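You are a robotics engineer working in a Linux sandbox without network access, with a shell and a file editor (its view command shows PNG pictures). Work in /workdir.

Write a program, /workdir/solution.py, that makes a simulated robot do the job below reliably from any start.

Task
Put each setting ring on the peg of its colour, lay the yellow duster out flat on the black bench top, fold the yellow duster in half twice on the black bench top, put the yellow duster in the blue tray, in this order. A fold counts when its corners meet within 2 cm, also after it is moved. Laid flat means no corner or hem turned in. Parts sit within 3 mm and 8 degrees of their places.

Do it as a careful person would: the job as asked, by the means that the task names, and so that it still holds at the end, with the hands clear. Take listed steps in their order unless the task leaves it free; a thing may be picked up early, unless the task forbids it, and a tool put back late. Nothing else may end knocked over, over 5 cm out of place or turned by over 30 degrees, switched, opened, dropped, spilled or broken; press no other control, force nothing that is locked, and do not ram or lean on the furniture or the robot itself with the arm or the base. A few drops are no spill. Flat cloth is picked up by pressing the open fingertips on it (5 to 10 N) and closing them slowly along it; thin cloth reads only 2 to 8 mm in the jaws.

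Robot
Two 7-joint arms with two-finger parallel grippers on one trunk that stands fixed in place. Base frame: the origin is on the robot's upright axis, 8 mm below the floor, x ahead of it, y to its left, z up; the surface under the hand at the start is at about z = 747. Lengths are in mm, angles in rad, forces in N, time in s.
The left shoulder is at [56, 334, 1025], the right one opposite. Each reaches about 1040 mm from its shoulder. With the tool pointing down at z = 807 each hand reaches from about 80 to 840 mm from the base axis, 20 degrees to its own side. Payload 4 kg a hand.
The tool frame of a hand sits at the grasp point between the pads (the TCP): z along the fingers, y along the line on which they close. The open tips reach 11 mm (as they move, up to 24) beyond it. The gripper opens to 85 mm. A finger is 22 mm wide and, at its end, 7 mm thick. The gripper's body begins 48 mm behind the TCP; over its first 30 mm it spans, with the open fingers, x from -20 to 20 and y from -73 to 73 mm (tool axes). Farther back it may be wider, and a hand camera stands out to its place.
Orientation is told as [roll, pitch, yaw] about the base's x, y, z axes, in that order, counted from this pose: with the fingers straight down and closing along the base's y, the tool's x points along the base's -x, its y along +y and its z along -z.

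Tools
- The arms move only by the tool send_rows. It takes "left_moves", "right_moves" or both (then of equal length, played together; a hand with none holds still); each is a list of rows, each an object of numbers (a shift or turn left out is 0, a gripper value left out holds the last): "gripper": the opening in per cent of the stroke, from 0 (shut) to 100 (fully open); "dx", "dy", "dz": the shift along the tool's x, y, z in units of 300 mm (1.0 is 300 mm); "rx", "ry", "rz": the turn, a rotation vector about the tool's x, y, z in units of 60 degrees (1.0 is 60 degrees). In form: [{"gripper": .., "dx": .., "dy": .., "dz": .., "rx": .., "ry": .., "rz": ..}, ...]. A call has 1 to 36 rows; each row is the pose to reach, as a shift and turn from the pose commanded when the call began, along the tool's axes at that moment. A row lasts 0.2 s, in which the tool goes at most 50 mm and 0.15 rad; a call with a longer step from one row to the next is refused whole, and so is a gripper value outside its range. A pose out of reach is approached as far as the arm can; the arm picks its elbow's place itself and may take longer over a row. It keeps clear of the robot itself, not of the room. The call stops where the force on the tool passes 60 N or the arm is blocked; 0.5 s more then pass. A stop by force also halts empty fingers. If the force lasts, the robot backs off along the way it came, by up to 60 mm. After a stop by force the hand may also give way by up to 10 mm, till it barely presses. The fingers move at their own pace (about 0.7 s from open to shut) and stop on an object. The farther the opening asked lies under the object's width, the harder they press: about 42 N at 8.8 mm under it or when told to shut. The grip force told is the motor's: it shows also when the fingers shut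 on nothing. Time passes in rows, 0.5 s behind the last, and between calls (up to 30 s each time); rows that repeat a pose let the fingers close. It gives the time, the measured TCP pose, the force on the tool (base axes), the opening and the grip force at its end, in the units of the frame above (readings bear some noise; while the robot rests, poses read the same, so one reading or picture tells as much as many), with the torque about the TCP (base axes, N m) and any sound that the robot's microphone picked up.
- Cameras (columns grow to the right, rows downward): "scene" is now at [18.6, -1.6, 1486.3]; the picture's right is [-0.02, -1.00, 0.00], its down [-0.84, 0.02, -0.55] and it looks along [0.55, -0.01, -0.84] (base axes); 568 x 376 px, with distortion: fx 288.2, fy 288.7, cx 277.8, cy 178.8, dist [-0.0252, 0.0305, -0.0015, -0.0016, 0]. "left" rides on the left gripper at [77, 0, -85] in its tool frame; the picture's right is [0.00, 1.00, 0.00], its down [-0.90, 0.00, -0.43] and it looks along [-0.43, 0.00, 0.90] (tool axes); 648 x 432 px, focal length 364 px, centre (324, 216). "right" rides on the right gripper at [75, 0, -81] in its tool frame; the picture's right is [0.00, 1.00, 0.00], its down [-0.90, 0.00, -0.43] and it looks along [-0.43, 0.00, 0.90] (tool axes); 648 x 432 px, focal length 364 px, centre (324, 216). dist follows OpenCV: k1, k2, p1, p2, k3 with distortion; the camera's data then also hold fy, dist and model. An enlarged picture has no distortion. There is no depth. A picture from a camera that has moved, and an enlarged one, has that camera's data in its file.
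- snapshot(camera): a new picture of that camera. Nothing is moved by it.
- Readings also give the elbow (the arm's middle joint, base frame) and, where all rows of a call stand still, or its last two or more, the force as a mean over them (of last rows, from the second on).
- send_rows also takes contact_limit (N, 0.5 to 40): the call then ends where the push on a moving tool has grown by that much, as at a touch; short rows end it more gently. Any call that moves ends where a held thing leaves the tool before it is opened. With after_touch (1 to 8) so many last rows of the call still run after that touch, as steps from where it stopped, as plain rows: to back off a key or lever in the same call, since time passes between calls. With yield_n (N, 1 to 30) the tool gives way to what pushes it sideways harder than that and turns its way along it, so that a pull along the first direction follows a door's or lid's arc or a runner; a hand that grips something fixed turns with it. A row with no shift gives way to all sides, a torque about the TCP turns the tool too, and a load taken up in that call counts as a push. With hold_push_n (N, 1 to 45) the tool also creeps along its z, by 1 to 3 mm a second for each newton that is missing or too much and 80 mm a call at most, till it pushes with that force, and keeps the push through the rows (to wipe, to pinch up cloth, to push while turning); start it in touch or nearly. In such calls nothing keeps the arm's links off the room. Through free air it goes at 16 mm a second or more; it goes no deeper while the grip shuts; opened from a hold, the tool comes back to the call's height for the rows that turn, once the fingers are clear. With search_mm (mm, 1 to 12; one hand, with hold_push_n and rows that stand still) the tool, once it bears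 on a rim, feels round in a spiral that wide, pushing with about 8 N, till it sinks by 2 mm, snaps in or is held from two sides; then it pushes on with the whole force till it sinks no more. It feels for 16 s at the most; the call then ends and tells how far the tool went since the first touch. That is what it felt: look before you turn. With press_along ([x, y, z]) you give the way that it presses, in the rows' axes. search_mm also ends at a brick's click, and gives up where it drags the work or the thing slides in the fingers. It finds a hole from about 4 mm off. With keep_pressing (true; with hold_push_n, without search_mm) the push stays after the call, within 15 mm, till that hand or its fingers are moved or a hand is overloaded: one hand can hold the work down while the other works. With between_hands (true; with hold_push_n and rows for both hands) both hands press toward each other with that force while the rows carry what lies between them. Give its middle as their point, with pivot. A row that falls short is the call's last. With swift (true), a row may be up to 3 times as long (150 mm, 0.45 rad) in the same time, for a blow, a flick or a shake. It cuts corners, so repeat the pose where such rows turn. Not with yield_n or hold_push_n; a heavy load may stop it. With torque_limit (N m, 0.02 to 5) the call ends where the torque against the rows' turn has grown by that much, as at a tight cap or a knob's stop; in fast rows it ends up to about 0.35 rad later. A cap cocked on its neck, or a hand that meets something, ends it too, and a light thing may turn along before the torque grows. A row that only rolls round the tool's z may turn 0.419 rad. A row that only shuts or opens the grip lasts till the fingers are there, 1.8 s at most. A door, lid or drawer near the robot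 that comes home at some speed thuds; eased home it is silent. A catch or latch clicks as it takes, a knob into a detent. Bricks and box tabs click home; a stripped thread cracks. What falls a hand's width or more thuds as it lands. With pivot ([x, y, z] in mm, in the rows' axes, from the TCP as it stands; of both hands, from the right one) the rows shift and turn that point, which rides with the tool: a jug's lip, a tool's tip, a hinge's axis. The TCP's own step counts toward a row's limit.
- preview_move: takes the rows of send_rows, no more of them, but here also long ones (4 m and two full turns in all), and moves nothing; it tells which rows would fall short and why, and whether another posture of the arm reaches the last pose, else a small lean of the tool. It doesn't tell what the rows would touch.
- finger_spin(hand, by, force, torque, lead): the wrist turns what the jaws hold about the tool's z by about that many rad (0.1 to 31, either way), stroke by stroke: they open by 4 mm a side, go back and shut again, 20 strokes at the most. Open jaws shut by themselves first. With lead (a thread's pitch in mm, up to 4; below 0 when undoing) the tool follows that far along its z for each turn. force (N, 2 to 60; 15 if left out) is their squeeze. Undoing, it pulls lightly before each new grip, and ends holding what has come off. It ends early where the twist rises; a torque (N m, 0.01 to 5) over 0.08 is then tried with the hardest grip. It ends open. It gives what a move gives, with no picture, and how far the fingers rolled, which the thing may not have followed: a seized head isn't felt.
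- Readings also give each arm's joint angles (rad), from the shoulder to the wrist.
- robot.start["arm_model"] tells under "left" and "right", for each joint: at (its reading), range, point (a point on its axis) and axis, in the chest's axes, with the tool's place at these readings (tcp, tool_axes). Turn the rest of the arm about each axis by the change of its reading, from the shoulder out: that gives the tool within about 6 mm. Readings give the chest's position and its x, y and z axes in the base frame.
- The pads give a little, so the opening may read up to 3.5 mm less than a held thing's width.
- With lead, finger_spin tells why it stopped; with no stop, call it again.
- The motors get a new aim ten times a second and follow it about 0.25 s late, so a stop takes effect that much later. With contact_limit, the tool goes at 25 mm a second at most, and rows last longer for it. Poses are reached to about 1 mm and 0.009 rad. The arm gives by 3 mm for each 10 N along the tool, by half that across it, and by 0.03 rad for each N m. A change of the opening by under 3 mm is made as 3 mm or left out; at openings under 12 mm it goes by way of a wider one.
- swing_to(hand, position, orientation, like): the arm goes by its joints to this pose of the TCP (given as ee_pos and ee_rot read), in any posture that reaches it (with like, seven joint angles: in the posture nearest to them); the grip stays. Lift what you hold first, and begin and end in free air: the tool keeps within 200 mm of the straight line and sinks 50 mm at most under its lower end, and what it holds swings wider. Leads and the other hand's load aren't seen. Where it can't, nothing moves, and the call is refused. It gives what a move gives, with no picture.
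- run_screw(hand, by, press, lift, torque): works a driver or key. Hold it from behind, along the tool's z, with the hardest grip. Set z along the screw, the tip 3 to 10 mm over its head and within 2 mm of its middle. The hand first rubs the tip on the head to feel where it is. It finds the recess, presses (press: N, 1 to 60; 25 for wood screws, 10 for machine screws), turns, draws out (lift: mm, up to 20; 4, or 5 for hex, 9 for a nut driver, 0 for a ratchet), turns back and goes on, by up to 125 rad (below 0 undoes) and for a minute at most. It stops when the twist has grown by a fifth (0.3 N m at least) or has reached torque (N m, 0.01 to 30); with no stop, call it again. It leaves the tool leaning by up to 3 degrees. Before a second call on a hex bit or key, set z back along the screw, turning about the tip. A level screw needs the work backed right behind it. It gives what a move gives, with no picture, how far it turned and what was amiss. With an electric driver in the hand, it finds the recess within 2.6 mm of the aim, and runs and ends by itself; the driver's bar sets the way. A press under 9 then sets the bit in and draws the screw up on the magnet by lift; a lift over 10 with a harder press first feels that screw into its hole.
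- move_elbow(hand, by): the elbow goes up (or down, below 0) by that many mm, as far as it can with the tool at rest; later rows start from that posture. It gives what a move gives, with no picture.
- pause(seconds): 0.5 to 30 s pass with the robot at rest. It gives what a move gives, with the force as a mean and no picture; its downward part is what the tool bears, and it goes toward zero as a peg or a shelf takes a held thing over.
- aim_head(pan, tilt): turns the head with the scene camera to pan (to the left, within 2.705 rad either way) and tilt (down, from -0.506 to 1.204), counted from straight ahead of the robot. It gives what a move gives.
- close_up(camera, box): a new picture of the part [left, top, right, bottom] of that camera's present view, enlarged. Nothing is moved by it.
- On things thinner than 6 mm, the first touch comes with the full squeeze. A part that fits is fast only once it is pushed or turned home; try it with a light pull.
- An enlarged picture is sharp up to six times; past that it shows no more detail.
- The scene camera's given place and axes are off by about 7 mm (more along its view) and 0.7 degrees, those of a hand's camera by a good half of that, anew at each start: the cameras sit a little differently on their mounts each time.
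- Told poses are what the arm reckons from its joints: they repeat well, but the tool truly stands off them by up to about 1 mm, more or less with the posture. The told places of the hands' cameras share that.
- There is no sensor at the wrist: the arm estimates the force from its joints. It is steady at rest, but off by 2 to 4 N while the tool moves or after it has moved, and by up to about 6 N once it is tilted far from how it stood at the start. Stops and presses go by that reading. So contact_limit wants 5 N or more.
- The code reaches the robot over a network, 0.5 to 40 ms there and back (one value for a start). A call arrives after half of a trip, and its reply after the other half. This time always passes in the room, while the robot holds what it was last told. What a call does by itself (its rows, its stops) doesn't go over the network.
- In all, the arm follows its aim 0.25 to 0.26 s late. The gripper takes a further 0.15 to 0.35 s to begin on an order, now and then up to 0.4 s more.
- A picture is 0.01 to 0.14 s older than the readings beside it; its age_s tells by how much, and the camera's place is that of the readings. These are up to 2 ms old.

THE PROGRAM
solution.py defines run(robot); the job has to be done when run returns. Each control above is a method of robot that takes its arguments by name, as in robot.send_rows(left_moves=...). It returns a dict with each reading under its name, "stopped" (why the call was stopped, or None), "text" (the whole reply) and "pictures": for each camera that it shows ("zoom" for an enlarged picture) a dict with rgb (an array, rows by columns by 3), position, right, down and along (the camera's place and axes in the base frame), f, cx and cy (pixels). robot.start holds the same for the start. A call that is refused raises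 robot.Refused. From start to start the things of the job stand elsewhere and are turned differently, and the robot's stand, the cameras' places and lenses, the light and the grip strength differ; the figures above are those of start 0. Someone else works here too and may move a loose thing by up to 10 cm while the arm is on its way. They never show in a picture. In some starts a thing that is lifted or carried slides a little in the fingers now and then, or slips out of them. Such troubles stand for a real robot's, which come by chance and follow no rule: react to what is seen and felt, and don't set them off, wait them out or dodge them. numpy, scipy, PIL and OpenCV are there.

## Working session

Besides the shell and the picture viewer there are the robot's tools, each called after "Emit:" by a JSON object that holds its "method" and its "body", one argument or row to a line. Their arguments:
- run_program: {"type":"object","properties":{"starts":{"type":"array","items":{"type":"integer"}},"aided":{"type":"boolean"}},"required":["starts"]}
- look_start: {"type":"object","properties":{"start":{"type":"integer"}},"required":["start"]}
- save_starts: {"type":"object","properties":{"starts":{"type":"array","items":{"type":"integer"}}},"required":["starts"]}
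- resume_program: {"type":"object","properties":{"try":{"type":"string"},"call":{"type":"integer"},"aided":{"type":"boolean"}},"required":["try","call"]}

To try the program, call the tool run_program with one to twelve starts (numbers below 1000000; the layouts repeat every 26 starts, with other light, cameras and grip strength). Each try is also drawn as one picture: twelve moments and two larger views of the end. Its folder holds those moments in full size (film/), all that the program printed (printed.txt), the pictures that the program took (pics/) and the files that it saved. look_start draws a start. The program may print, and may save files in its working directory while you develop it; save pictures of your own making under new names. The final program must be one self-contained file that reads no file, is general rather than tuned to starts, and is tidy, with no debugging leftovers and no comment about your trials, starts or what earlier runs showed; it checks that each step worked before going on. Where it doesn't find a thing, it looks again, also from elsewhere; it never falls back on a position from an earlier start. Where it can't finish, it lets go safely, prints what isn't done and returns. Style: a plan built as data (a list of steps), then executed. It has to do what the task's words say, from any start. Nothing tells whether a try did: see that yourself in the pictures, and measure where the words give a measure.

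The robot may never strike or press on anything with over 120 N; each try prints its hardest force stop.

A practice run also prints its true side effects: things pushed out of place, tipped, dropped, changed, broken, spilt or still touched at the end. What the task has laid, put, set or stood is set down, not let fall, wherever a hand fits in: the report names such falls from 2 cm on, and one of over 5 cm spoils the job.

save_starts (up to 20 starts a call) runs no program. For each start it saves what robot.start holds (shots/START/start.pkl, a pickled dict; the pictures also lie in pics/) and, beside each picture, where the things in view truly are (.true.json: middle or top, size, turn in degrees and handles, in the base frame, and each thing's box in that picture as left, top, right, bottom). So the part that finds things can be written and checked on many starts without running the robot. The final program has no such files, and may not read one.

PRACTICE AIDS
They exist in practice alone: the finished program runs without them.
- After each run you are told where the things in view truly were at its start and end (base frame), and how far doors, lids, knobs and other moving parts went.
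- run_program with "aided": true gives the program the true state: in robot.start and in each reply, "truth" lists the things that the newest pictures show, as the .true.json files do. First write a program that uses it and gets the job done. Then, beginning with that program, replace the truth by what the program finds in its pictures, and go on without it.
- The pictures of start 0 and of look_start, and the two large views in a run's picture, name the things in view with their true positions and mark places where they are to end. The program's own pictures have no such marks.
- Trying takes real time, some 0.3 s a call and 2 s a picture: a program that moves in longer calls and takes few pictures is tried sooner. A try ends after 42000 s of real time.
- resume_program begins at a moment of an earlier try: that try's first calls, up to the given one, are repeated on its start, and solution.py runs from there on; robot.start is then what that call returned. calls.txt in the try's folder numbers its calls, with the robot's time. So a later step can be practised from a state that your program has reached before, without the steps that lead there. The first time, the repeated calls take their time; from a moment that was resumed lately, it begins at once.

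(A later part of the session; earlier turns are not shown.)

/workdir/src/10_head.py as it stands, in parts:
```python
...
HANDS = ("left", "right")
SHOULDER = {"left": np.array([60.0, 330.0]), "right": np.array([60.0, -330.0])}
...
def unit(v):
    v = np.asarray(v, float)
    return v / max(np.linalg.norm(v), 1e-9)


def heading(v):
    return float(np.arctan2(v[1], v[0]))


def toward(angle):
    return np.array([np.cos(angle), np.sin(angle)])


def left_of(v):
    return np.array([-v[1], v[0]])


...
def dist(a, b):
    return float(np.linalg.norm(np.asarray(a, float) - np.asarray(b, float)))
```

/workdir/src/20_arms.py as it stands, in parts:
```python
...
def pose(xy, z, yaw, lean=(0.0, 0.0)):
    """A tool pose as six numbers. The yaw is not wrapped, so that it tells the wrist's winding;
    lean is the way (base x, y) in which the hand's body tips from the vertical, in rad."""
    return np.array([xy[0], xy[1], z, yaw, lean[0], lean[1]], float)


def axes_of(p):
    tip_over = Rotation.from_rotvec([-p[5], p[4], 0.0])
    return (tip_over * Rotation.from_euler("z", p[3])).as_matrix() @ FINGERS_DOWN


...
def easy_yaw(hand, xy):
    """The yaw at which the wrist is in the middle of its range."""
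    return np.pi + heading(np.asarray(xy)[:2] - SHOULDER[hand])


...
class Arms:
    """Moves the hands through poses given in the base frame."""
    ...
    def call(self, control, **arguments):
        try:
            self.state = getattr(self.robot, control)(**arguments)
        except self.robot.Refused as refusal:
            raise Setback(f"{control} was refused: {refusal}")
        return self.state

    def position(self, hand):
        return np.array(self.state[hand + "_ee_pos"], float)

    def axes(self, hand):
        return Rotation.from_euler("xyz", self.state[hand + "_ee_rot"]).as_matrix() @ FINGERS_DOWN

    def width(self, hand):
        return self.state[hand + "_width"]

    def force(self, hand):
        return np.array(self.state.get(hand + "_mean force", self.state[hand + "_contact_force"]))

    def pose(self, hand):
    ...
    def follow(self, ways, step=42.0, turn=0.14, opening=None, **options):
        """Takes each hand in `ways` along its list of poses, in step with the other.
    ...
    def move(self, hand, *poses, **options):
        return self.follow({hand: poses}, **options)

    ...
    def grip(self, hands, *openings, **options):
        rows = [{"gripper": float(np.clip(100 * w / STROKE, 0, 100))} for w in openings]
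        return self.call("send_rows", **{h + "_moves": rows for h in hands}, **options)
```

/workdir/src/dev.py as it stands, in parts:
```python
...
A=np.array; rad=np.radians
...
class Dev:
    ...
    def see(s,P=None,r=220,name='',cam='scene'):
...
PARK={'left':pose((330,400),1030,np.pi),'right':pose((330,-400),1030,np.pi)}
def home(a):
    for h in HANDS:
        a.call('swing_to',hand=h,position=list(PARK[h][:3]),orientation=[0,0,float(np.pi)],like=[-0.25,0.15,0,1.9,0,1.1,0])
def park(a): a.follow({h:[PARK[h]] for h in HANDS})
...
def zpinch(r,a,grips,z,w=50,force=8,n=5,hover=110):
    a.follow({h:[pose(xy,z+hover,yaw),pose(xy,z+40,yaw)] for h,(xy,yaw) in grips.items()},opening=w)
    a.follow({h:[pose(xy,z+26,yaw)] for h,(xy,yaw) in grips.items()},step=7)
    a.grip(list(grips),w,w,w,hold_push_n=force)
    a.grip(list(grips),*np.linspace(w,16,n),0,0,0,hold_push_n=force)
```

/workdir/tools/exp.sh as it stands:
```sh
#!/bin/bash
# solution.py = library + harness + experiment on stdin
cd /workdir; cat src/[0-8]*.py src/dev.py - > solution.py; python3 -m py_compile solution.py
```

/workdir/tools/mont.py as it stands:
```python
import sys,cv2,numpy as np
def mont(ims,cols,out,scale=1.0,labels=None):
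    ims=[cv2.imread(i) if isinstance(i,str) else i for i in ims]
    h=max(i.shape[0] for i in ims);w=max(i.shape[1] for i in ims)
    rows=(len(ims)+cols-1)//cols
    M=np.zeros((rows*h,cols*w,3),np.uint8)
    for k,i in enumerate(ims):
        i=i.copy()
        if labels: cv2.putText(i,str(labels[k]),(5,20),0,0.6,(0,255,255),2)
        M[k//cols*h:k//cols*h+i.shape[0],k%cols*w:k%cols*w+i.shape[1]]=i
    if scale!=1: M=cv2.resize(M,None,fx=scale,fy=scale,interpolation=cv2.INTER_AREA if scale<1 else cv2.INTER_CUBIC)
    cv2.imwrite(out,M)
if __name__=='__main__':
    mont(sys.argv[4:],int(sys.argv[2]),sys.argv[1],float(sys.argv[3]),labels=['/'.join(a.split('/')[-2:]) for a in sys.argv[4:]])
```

View /workdir/tmp/a.png

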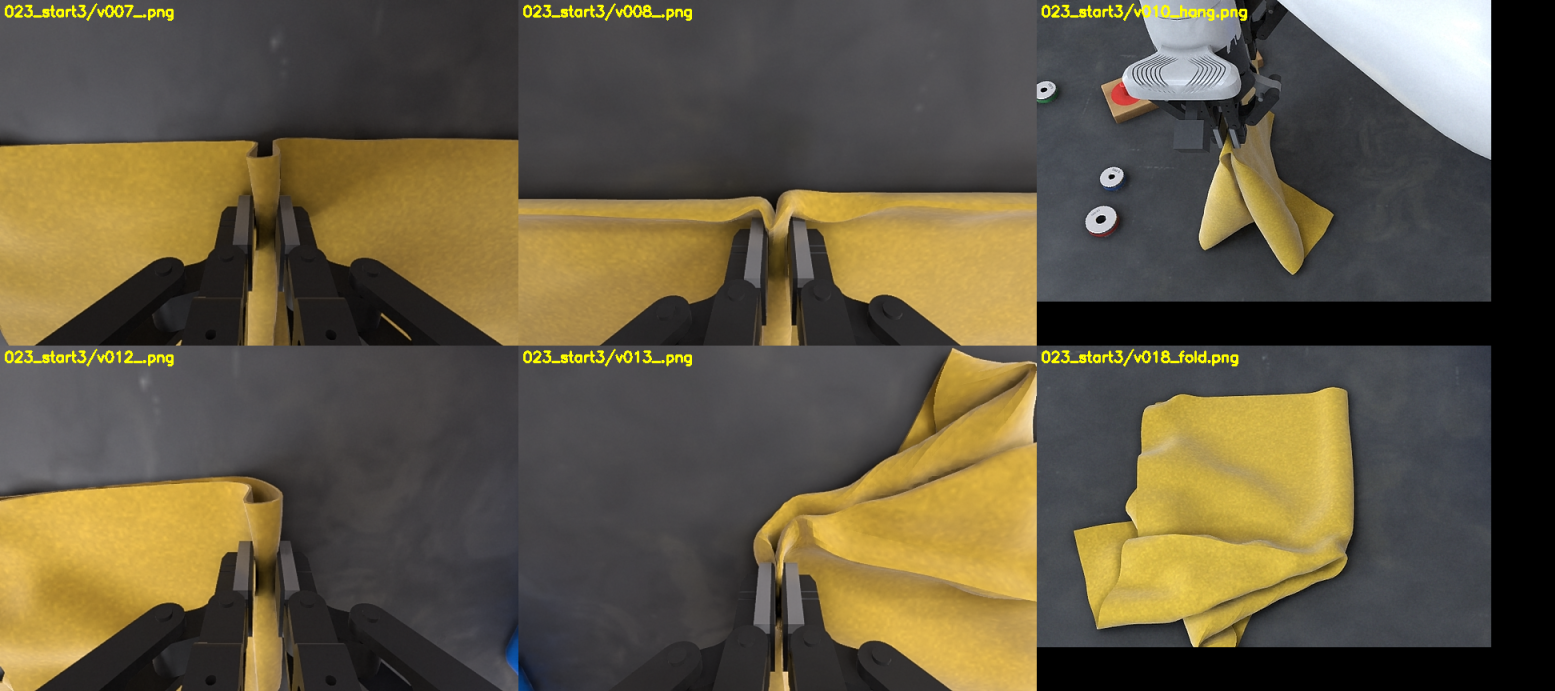

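```bash
cd /workdir; cat > tmp/f2.py <<'E'
def run(robot):
    r=Dev(robot,False); a=Arms(r); z=732; r.see(); C=r.C
    M=A([482,43.+OFF]); n=A([0,-1.]); H=HANDS
    G={'left':(M+[58,0],np.pi),'right':(M-[58,0],2*np.pi)}
    a.follow({'left':[pose((540,200),z+130,np.pi)],'right':[pose((424,-100),z+130,2*np.pi)]})
    zpinch(r,a,G,z,w=W,force=8)
    for k in range(3):
        print('widths',[a.width(h) for h in H])
        J=[h for h in H if a.width(h)>5]
        if not J: break
        a.follow({h:[pose(G[h][0],z+31,G[h][1])] for h in J},step=4)
        a.grip(J,32)
        for h in J: G[h]=(G[h][0]+[0,SH],G[h][1])
        zpinch(r,a,{h:G[h] for h in J},z,w=32,hover=40,n=3)
    r.see(cam='left'); r.see(cam='right')
    def pair(pts,**kw): return a.follow({h:[pose(G[h][0]+n*d,z+24+hh,G[h][1]) for d,hh in pts] for h in H},**kw)
    pair([(0,60),(-30,175),(-110,175)],step=30)
    r.see((480,140,z+80),180,'hang')
    pair([(-90,155),(40,25),(55,15)],step=28)
    r.see(cam='left'); r.see(cam='right')
    a.grip(H,50); pair([(55,70)])
    a.follow({'left':[pose((540,200),z+130,np.pi)],'right':[pose((424,-100),z+130,2*np.pi)]})
    park(a); r.v=True; r.see((480,40,z),120,'fold')
E
(echo "OFF=5;W=50;SH=6"; cat tmp/f2.py) | tools/exp.sh
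```

```text
(no output)
```

Emit:
{"method": "resume_program", "body": {
  "try": "018_start3",
  "call": 56,
  "aided": true
}}

```text
start 3: the program ran to its end; ended at 150 s after 24 calls; force stops 0; side effects: none; picture: runs/024_start3/film.png
truly, at the start (base frame, mm): wooden peg stand middle [649.0, 282.0, 751.0], turned 119.0 degrees; white-banded setting ring middle [493.0, 508.0, 739.0], turned 89.0 degrees; blue-banded setting ring middle [476.0, 345.0, 739.0], turned 65.0 degrees; green-banded setting ring middle [618.0, 474.0, 739.0], turned 40.0 degrees; red-banded setting ring middle [414.0, 344.0, 739.0], turned 134.0 degrees; yellow duster middle [741.0, -23.0, 754.0], its own corners [[682.0, 19.0, 733.0], [662.0, -119.0, 733.0], [776.0, 4.0, 793.0], [758.0, 110.0, 733.0]], 20% lying open; black bench top top [639.0, 21.0, 732.0], turned -92.0 degrees; tray top [576.0, -284.0, 736.0], turned -91.0 degrees; blue tray middle [576.0, -284.0, 745.0], turned -91.0 degrees
truly, at the end (base frame, mm): wooden peg stand middle [649.0, 282.0, 751.0], turned 119.0 degrees; white-banded setting ring middle [493.0, 508.0, 739.0], turned 89.0 degrees; blue-banded setting ring middle [476.0, 345.0, 739.0], turned 65.0 degrees; green-banded setting ring middle [618.0, 474.0, 739.0], turned 40.0 degrees; red-banded setting ring middle [414.0, 344.0, 739.0], turned 134.0 degrees; yellow duster middle [481.0, 56.0, 743.0], its own corners [[538.0, 160.0, 739.0], [541.0, 126.0, 733.0], [565.0, 84.0, 733.0], [551.0, 140.0, 736.0]], 25% lying open; black bench top top [639.0, 21.0, 732.0], turned -92.0 degrees; tray top [576.0, -284.0, 736.0], turned -91.0 degrees; blue tray middle [576.0, -284.0, 745.0], turned -91.0 degrees
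widths [10.1, 9.7]
widths [3.1, 3.1]
   duster fold [[538, 160, 739], [541, 126, 733], [565, 84, 733], [551, 140, 736]] open 0.25 top 763.0
```

```bash
cd /workdir; grep duster runs/024_start3/log.txt | cut -c1-130; python3 tools/mont.py tmp/a.png 3 0.65 $(ls runs/024_start3/v*.png | tail -6)
```

```text
   duster  [[559, 221, 738], [568, -133, 736], [577, -132, 742], [569, 211, 733]] open 0.5 top 749.0 
   duster  [[545, 212, 739], [558, -109, 736], [568, -107, 741], [559, 192, 733]] open 0.43 top 758.0 
   duster  [[545, 212, 739], [558, -109, 736], [568, -107, 741], [559, 192, 733]] open 0.43 top 758.0 
   duster hang [[523, 199, 748], [552, 152, 741], [568, 146, 745], [538, 184, 762]] open 0.09 top 924.0 
   duster  [[534, 159, 747], [544, 128, 733], [565, 85, 733], [549, 140, 742]] open 0.22 top 771.0 
   duster  [[534, 159, 747], [544, 128, 733], [565, 85, 733], [549, 140, 742]] open 0.22 top 771.0 
   duster fold [[538, 160, 739], [541, 126, 733], [565, 84, 733], [551, 140, 736]] open 0.25 top 763.0 
```

View /workdir/tmp/a.png

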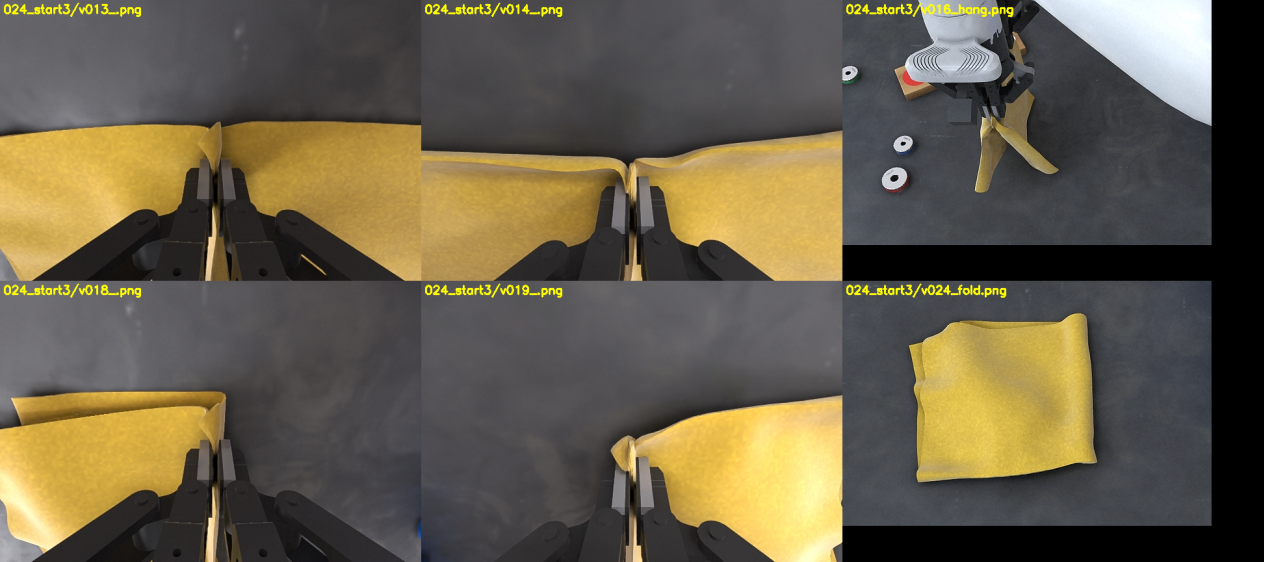

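```bash
cd /workdir; tools/exp.sh <<'E'
def run(robot):
    r=Dev(robot,False); a=Arms(r); z=732; r.see(); C=r.C
    Q=A(r.T['yellow duster']['corners'])[:,:2]; print(Q)
    near=lambda p: Q[np.argmin(np.linalg.norm(Q-p,axis=1))]
    S={'left':A([572,-132.]),'right':near([395,-135])}; T={'left':A([566,219.]),'right':near([395,215])}
    o0={'left':rad(-45),'right':rad(225)}; o1={'left':rad(45),'right':rad(135)}
    y0={'left':rad(225),'right':rad(315)}; y1={'left':rad(135),'right':rad(400)}
    H=HANDS
    G={h:(S[h]-toward(o0[h])*18,y0[h]) for h in H}
    a.follow({'left':[pose((560,100),z+130,y0['left'])],'right':[pose((410,-130),z+130,y0['right'])]})
    zpinch(r,a,G,z,w=44,force=7,n=4)
    print('widths',[a.width(h) for h in H])
    r.see(cam='left'); r.see(cam='right')
    tgt={h:T[h]-toward(o1[h])*30 for h in H}
    def pair(pts,**kw):
        return a.follow({h:[pose(G[h][0]*(1-f)+tgt[h]*f,z+24+hh,y0[h]*(1-f)+y1[h]*f) for f,hh in pts] for h in H},**kw)
    pair([(.03,30),(.2,115),(.5,160),(.8,105),(.95,45),(1,18)],step=28)
    r.see(cam='left'); r.see(cam='right')
    a.grip(H,44); pair([(1,80)])
    r.see(cam='left')
    a.follow({'left':[pose((560,200),z+130,np.pi)],'right':[pose((424,-100),z+130,2*np.pi)]})
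    park(a); r.v=True; r.see((480,130,z),120,'fold')
E
```

```text
(no output)
```

Emit:
{"method": "resume_program", "body": {
  "try": "018_start3",
  "call": 56,
  "aided": true
}}

```text
start 3: the program crashed; ended at 131 s after 9 calls; force stops 0; side effects: gc cloth is still touched; picture: runs/025_start3/film.png
truly, at the start (base frame, mm): wooden peg stand middle [649.0, 282.0, 751.0], turned 119.0 degrees; white-banded setting ring middle [493.0, 508.0, 739.0], turned 89.0 degrees; blue-banded setting ring middle [476.0, 345.0, 739.0], turned 65.0 degrees; green-banded setting ring middle [618.0, 474.0, 739.0], turned 40.0 degrees; red-banded setting ring middle [414.0, 344.0, 739.0], turned 134.0 degrees; yellow duster middle [741.0, -23.0, 754.0], its own corners [[682.0, 19.0, 733.0], [662.0, -119.0, 733.0], [776.0, 4.0, 793.0], [758.0, 110.0, 733.0]], 20% lying open; black bench top top [639.0, 21.0, 732.0], turned -92.0 degrees; tray top [576.0, -284.0, 736.0], turned -91.0 degrees; blue tray middle [576.0, -284.0, 745.0], turned -91.0 degrees
truly, at the end (base frame, mm): wooden peg stand middle [649.0, 282.0, 751.0], turned 119.0 degrees; yellow duster middle [476.0, 29.0, 739.0], its own corners [[567.0, 200.0, 738.0], [527.0, -149.0, 733.0], [534.0, -156.0, 748.0], [575.0, 189.0, 733.0]], 47% lying open; black bench top top [639.0, 21.0, 732.0], turned -92.0 degrees; tray top [576.0, -284.0, 736.0], turned -91.0 degrees; blue tray middle [576.0, -284.0, 745.0], turned -91.0 degrees
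[[ 577. -132.]
 [ 559.  221.]
 [ 398.  215.]
 [ 405. -139.]]
widths [6.1, 2.7]
Traceback (most recent call last):
  File "solution.py", line 256, in run
    pair([(.03,30),(.2,115),(.5,160),(.8,105),(.95,45),(1,18)],step=28)
    ~~~~^^^^^^^^^^^^^^^^^^^^^^^^^^^^^^^^^^^^^^^^^^^^^^^^^^^^^^^^^^^^^^^
  File "solution.py", line 255, in pair
    return a.follow({h:[pose(G[h][0]*(1-f)+tgt[h]*f,z+24+hh,y0[h]*(1-f)+y1[h]*f) for f,hh in pts] for h in H},**kw)
           ~~~~~~~~^^^^^^^^^^^^^^^^^^^^^^^^^^^^^^^^^^^^^^^^^^^^^^^^^^^^^^^^^^^^^^^^^^^^^^^^^^^^^^^^^^^^^^^^^^^^^^^^
  File "solution.py", line 139, in follow
    raise Setback(stopped)
<run_path>.Setback: stopped in row 4 (left hand): the held thing left the tool; the commanded pose is now the measured one
```

```bash
cd /workdir; grep -v snapshot runs/025_start3/log.txt | cut -c1-230; python3 tools/mont.py tmp/a.png 3 0.7 $(ls runs/025_start3/v*.png | tail -2)
```

```text
   duster  [[559, 221, 738], [568, -133, 736], [577, -132, 742], [569, 211, 733]] open 0.5 top 749.0 
>> 2 send_ 17 2s t116.6 | l [558.8, 98.2, 861.7] y-135 F[-1.1, 1.6, -2.2] w39.9 e151 j-1.0 | r [410.8, -129.8, 861.8] y-45 F[1.2, 0.2, 0.5] w40.3 e-179 j2.2
>> 3 send_ 8 2s t119.1 | l [560.3, -119.7, 774.5] y-135 F[0.4, 0.7, 0.9] w44.3 e53 j-1.4 | r [417.8, -127.3, 772.0] y-45 F[0.8, 1.2, 0.0] w44.3 e-147 j2.3
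>> 4 send_ 3 3s t120.2 | l [559.2, -118.9, 757.6] y-135 F[-0.3, 1.5, 0.7] w44.3 e49 j-1.4 | r [418.2, -125.5, 758.1] y-45 F[0.8, 1.0, 0.4] w44.3 e-142 j2.3
>> 5 send_ 3 3s t121.3 | l [559.6, -119.3, 755.2] y-135 F[-0.55, 2.05, 4.92] w44.3 e48 j-1.4 | r [418.9, -125.2, 755.9] y-45 F[0.49, 0.15, 5.34] w44.3 e-142 j2.3
>> 6 send_ 7 44s t129.6 | l [555.6, -121.3, 757.8] y-135 F[-6.06, 2.7, 7.38] w6.1 e48 j-1.4 | r [425.4, -124.4, 758.1] y-45 F[6.33, 1.66, 7.0] w2.7 e-143 j2.3
   duster  [[563, 209, 738], [554, -126, 733], [557, -123, 742], [573, 198, 733]] open 0.48 top 751.0 
   duster  [[563, 209, 738], [554, -126, 733], [557, -123, 742], [573, 198, 733]] open 0.48 top 751.0 
>> 9 send_ 19 5s t130.9 | l [560.4, -90.3, 808.6] y-142 F[-1.0, 2.0, -0.3] w0.0 e73 j-1.2 | r [412.2, -99.9, 809.3] y-38 F[0.3, 1.2, 0.1] w2.7 e-150 j2.2 stopped in row 4 (left hand): the held thing left the tool; the commanded po
```

View /workdir/tmp/a.png

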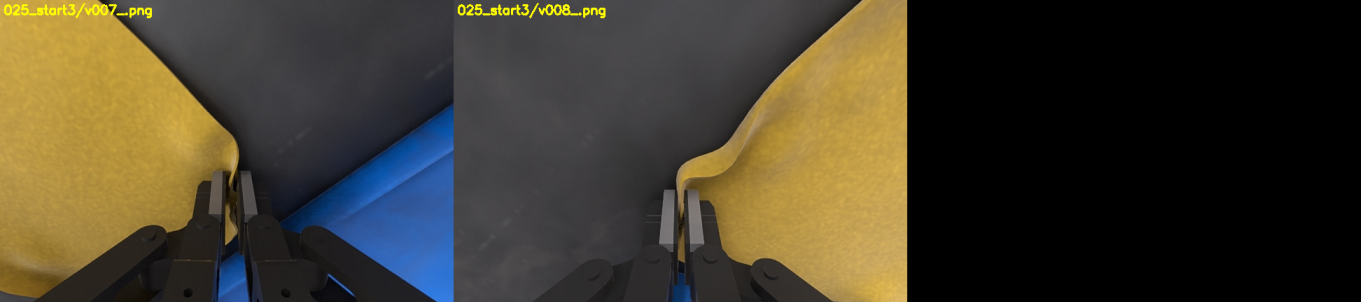

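```bash
cd /workdir; sed -n '/^def run/,$p' runs/011_start3/solution.py | head -22; grep duster runs/011_start3/printed.txt | head -4| cut -c1-130; sed -n '/^def run/,$p' runs/007_start3/solution.py; sed -n '/^def run/,$p' runs/006_start3/solution.py;  python3 tools/mont.py tmp/a.png 3 0.7 $(ls runs/007_start3/v*.png | tail -1) $(ls runs/006_start3/v*.png | head -5)
```

```text
def run(robot):
    r=Dev(robot); a=Arms(r); z=r.z
    C=r.C
    v=unit(C[3]-C[2]); u=-left_of(v); th=heading(u)
    S={'left':1,'right':-1}
    if MODE=='side':
        g={h:(c-s*12*v-8*u,th+rad(180)) for h,c,s in (('left',C[3],1),('right',C[2],-1))}
    else:
        g={h:(c-s*11*v-11*u,th+rad(180-s*45)) for h,c,s in (('left',C[3],1),('right',C[2],-1))}
    xpinch(r,a,g,z,w=34,n=3,force=6)
    a.rise(HANDS,50,step=17); r.see(cam='left')
    d0=dist(g['left'][0],g['right'][0])/2-(14 if MODE=='side' else 8)
    def pair(pts,d=d0,**k):
        return a.follow({h:[pose((x,40+s*d),z+hh,g[h][1]-th) for x,hh in pts] for h,s in S.items()},**k)
    pair([(450,280),(330,400),(250,410)],step=35)
    r.see((250,40,z+200),250,'hang')
    pair([(250,370),(540,75),(580,55),(580,40)],step=28)
    r.see((430,40,z),250,'laid'); r.see(cam='left')
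    a.grip(HANDS,40)
    pair([(585,100)],d=d0+5)
    park(a)
    r.see((430,40,z),220,'laid')
   duster  [[314, 145, 745], [255, -145, 733], [573, -114, 794], [530, 206, 779]] open 0.87 top 794.0 
   duster hang [[213, 215, 808], [213, -123, 798], [251, -117, 1131], [248, 198, 1117]] open 0.22 top 1131.0 
   duster laid [[250, 212, 733], [257, -139, 733], [580, -117, 762], [579, 196, 747]] open 0.97 top 762.0 
   duster  [[250, 212, 733], [257, -139, 733], [580, -117, 762], [579, 196, 747]] open 0.97 top 762.0 
def run(robot):
    r=Dev(robot); a=Arms(r); z=r.z
    home(a); a.call('aim_head',pan=0.0,tilt=0.95)
    r.see((740,-20,z),150)
    C=r.C
    xpinch(r,a,{'right':(C[1]-16*toward(rad(215)),rad(125))},z)
    a.rise(['right'],30); r.see(cam='right')
    a.move('right',pose(C[1]+[-50,-60],z+90,rad(110)))
    r.see(); C=r.C
    xpinch(r,a,{'left':(C[0]-16*toward(rad(140)),rad(230))},z)
    a.rise(['left'],60); r.see(cam='left')
    def pair(pts,d=135,dy=0,**k):
        return a.follow({h:[pose((x,20+s*d),z+hh,rad(180+s*(90-dy))) for x,hh in pts] for h,s in (('left',1),('right',-1))},**k)
    pair([(620,250)],d=115)
    pair([(590,370)],d=135)
    r.see((590,20,z+200),250,'hang')
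    pair([(570,325),(310,70),(275,40)],step=28,dy=30)
    r.see((430,20,z),250,'laid'); r.see(cam='left'); r.see(cam='right')
    a.grip(HANDS,30)
    pair([(260,100)],d=145,dy=30)
    park(a)
    r.see((430,20,z),220,'laid')
def run(robot):
    r=Dev(robot); a=Arms(r); z=r.z
    for h,s in (('left',1),('right',-1)):
        o=a.call('swing_to',hand=h,position=[330,s*400,1030],orientation=[0,0,float(np.pi)],like=[-0.25 if h=='left' else -0.25,0.15,0,1.9,0,1.1,0])
        print(o[h+'_joint angles'],o[h+'_elbow'],a.pose(h))
    a.call('aim_head',pan=0.0,tilt=0.95)
    r.see()
    for d in (100,75,65,55):
        ways={'left':[pose((400,50+d),z+60,rad(270))],'right':[pose((400,50-d),z+60,rad(90))]}
        print(d,r.preview_move(**{h+'_moves':[a.row(h,ways[h][0],None)] for h in HANDS})['text'])
        try: a.follow(ways,opening=30)
        except Setback as e: print(e)
        print([a.state[h+'_joint angles'] for h in HANDS])
    r.see((400,50,z+150),300)
    for d in (130,):
        a.follow({'left':[pose((400,50+d),z+60,rad(270))],'right':[pose((400,50-d),z+60,rad(90))]})
    for x in (250,200,560):
        try: a.follow({'left':[pose((x,50+d),z+40,rad(270))],'right':[pose((x,50-d),z+40,rad(90))]})
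        except Setback as e: print(e)
        print([a.state[h+'_joint angles'] for h in HANDS])
        r.see()
    a.follow({'left':[pose((560,50+d),z+140,rad(90))],'right':[pose((560,50-d),z+140,rad(270))]})
    for x in (250,200):
        try: a.follow({'left':[pose((x,50+d),z+40,rad(90))],'right':[pose((x,50-d),z+40,rad(270))]})
        except Setback as e: print(e)
        print([a.state[h+'_joint angles'] for h in HANDS])
    r.see()
    a.follow({'left':[pose((330,400),1030,np.pi)],'right':[pose((330,-400),1030,np.pi)]})
    print([a.state[h+'_joint angles'] for h in HANDS])
```

View /workdir/tmp/a.png

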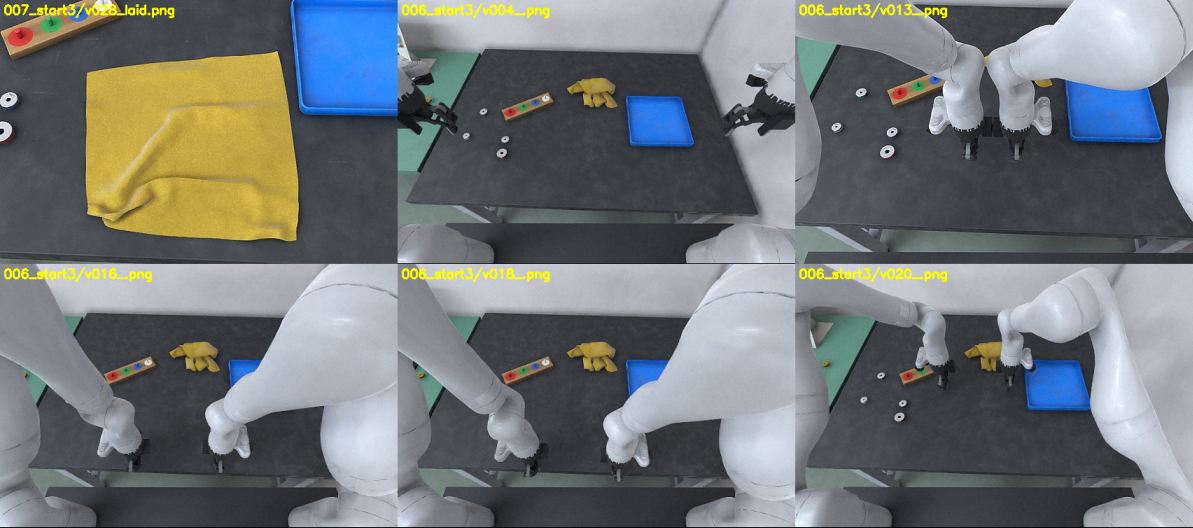

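```bash
cd /workdir; cat > tmp/keel.py <<'E'
def run(robot):
    r=Dev(robot,False); a=Arms(r); r.see(); z=r.z
    C=r.C
    v=unit(C[3]-C[2]); u=-left_of(v); th=heading(u)
    S={'left':1,'right':-1}
    g={h:(c-s*IN*v-IN*u,th+rad(180+s*45)) for h,c,s in (('left',C[3],1),('right',C[2],-1))}
    zpinch(r,a,g,z,w=W,n=3,force=6)
    print('widths',[a.width(h) for h in HANDS],[a.force(h) for h in HANDS])
    r.see(cam='left'); r.see(cam='right')
    d0=dist(g['left'][0],g['right'][0])/2-8
    def pair(pts,d=d0,**k):
        return a.follow({h:[pose((x,40+s*d),z+hh,g[h][1]-th) for x,hh in pts] for h,s in S.items()},**k)
    pair([(450,280),(330,400),(260,400)],step=35)
    print('widths',[a.width(h) for h in HANDS],[a.force(h) for h in HANDS])
    r.see(cam='left')
    pair([(260,370),(550,75),(585,55),(590,36)],step=28)
    r.see(cam='left'); r.see(cam='right')
    a.grip(HANDS,36)
    pair([(590,100)])
    r.see(cam='left'); r.see(cam='right')
    park(a); r.v=True
    r.see((430,40,z),200,'laid')
E
(echo "IN=17;W=30"; cat tmp/keel.py) | tools/exp.sh
```

```text
(no output)
```

Emit:
{"method": "resume_program", "body": {
  "try": "007_start3",
  "call": 27,
  "aided": true
}}

```text
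start 3: the program ran to its end; ended at 80 s after 18 calls; force stops 0; side effects: none; picture: runs/026_start3/film.png
truly, at the start (base frame, mm): wooden peg stand middle [649.0, 282.0, 751.0], turned 119.0 degrees; white-banded setting ring middle [493.0, 508.0, 739.0], turned 89.0 degrees; blue-banded setting ring middle [476.0, 345.0, 739.0], turned 65.0 degrees; green-banded setting ring middle [618.0, 474.0, 739.0], turned 40.0 degrees; red-banded setting ring middle [414.0, 344.0, 739.0], turned 134.0 degrees; yellow duster middle [741.0, -23.0, 754.0], its own corners [[682.0, 19.0, 733.0], [662.0, -119.0, 733.0], [776.0, 4.0, 793.0], [758.0, 110.0, 733.0]], 20% lying open; black bench top top [639.0, 21.0, 732.0], turned -92.0 degrees; tray top [576.0, -284.0, 736.0], turned -91.0 degrees; blue tray middle [576.0, -284.0, 745.0], turned -91.0 degrees
truly, at the end (base frame, mm): wooden peg stand middle [649.0, 282.0, 751.0], turned 119.0 degrees; white-banded setting ring middle [493.0, 508.0, 739.0], turned 89.0 degrees; blue-banded setting ring middle [476.0, 345.0, 739.0], turned 65.0 degrees; green-banded setting ring middle [618.0, 474.0, 739.0], turned 40.0 degrees; red-banded setting ring middle [414.0, 344.0, 739.0], turned 134.0 degrees; yellow duster middle [436.0, 43.0, 734.0], its own corners [[281.0, 181.0, 733.0], [264.0, -128.0, 733.0], [607.0, -132.0, 746.0], [616.0, 210.0, 734.0]], 95% lying open; black bench top top [639.0, 21.0, 732.0], turned -92.0 degrees; tray top [576.0, -284.0, 736.0], turned -91.0 degrees; blue tray middle [576.0, -284.0, 745.0], turned -91.0 degrees
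widths [1.3, 2.1] [array([-0.6, -0.4,  6. ]), array([0.7, 1.4, 6.3])]
widths [0.8, 2.1] [array([-0.7,  0.6, -0.1]), array([ 1.5,  0.6, -1. ])]
   duster laid [[281, 181, 733], [264, -128, 733], [607, -132, 746], [616, 210, 734]] open 0.95 top 752.0
```

```bash
cd /workdir; grep duster runs/026_start3/log.txt | cut -c1-130 | uniq; python3 tools/mont.py tmp/a.png 4 0.6 $(ls runs/026_start3/v*.png | tail -8)
```

```text
   duster  [[307, 140, 749], [243, -131, 733], [586, -127, 741], [541, 221, 733]] open 0.86 top 759.0 
   duster  [[313, 147, 744], [246, -139, 733], [586, -124, 745], [546, 220, 733]] open 0.84 top 762.0 
   duster  [[247, 194, 787], [239, -131, 800], [278, -125, 1117], [279, 192, 1089]] open 0.16 top 1117.0 
   duster  [[281, 181, 733], [265, -129, 734], [608, -127, 755], [613, 186, 733]] open 0.93 top 755.0 
   duster  [[281, 181, 733], [265, -129, 734], [608, -128, 755], [613, 186, 733]] open 0.93 top 755.0 
   duster  [[281, 181, 733], [264, -128, 733], [607, -132, 746], [616, 210, 734]] open 0.95 top 752.0 
   duster laid [[281, 181, 733], [264, -128, 733], [607, -132, 746], [616, 210, 734]] open 0.95 top 752.0 
```

View /workdir/tmp/a.png

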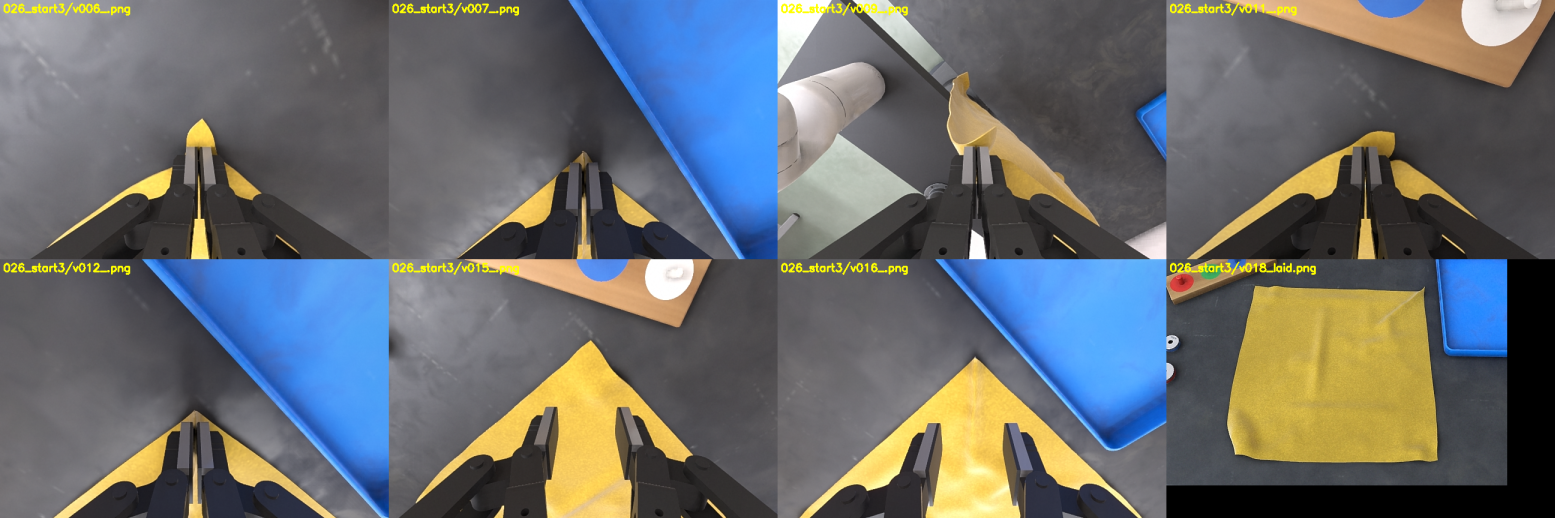

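```bash
cd /workdir; tools/exp.sh <<'E'
def viewpoint(hand,xy,z,spin=0.0,lean=0.44):
    out=unit(A(xy)-SHOULDER[hand]); p=pose((0,0),0,easy_yaw(hand,xy)+spin,-out*lean)
    ax=axes_of(p); eye=ax@[77,0,-85]; along=ax@[-.43,0,.9]
    return p,eye,along
def run(robot):
    r=Dev(robot,False); a=Arms(r); z=r.z; D=[]
    def keep(name,o,k):
        D.append(dict(name=name,pic=o['pictures'][k],truth=dict(r.T),pos={h:a.position(h) for h in HANDS},axes={h:a.axes(h) for h in HANDS}))
    home(a); a.call('aim_head',pan=0.0,tilt=0.95)
    o=r.snapshot(camera='scene'); keep('scene',o,'scene'); c=o['pictures']['scene']
    def box(P,rr):
        d=A(P,float)-c['position']; zz=d@c['along']; u=c['cx']+c['f']*(d@c['right'])/zz; v=c['cy']+c['f']*(d@c['down'])/zz
        H,W=c['rgb'].shape[:2]; h=min(rr*c['f']/zz,H/2); w=min(h*1.5,W/2); u=np.clip(u,w,W-w); v=np.clip(v,h,H-h)
        return [int(u-w),int(v-h),int(u+w),int(v+h)]
    keep('zleft',r.close_up(camera='scene',box=box((540,210,z),300)),'zoom')
    keep('zright',r.close_up(camera='scene',box=box((600,-260,z),280)),'zoom')
    names=[n for n in r.T if 'ring' in n]
    for n in names+['wooden peg stand','yellow duster']:
        keep('z_'+n,r.close_up(camera='scene',box=box(r.T[n]['centre'],100 if 'ring' in n else 130)),'zoom')
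    def look(name,hand,P,d,spin=0.,lean=.44):
        p,eye,along=viewpoint(hand,P[:2],z,spin,lean); p[:3]=A(P)-along*d-eye
        try: a.move(hand,p)
        except Setback as e: print(name,e,a.pose(hand)-p)
        keep(name,r.snapshot(camera=hand),hand)
    S=r.T['wooden peg stand']['centre']
    for k,(d,spin,lean) in enumerate(((260,0,.44),(220,1.4,.3),(220,-1.4,.3),(180,0,.3))):
        look(f'stand{k}','left',S,d,spin,lean)
    for n in names: look('h_'+n,'left',r.T[n]['centre'],210)
    a.move('left',PARK['left'])
    look('heap','right',r.T['yellow duster']['centre'],300)
    pickle.dump(D,open('data.pkl','wb'))
E
```

```text
(no output)
```

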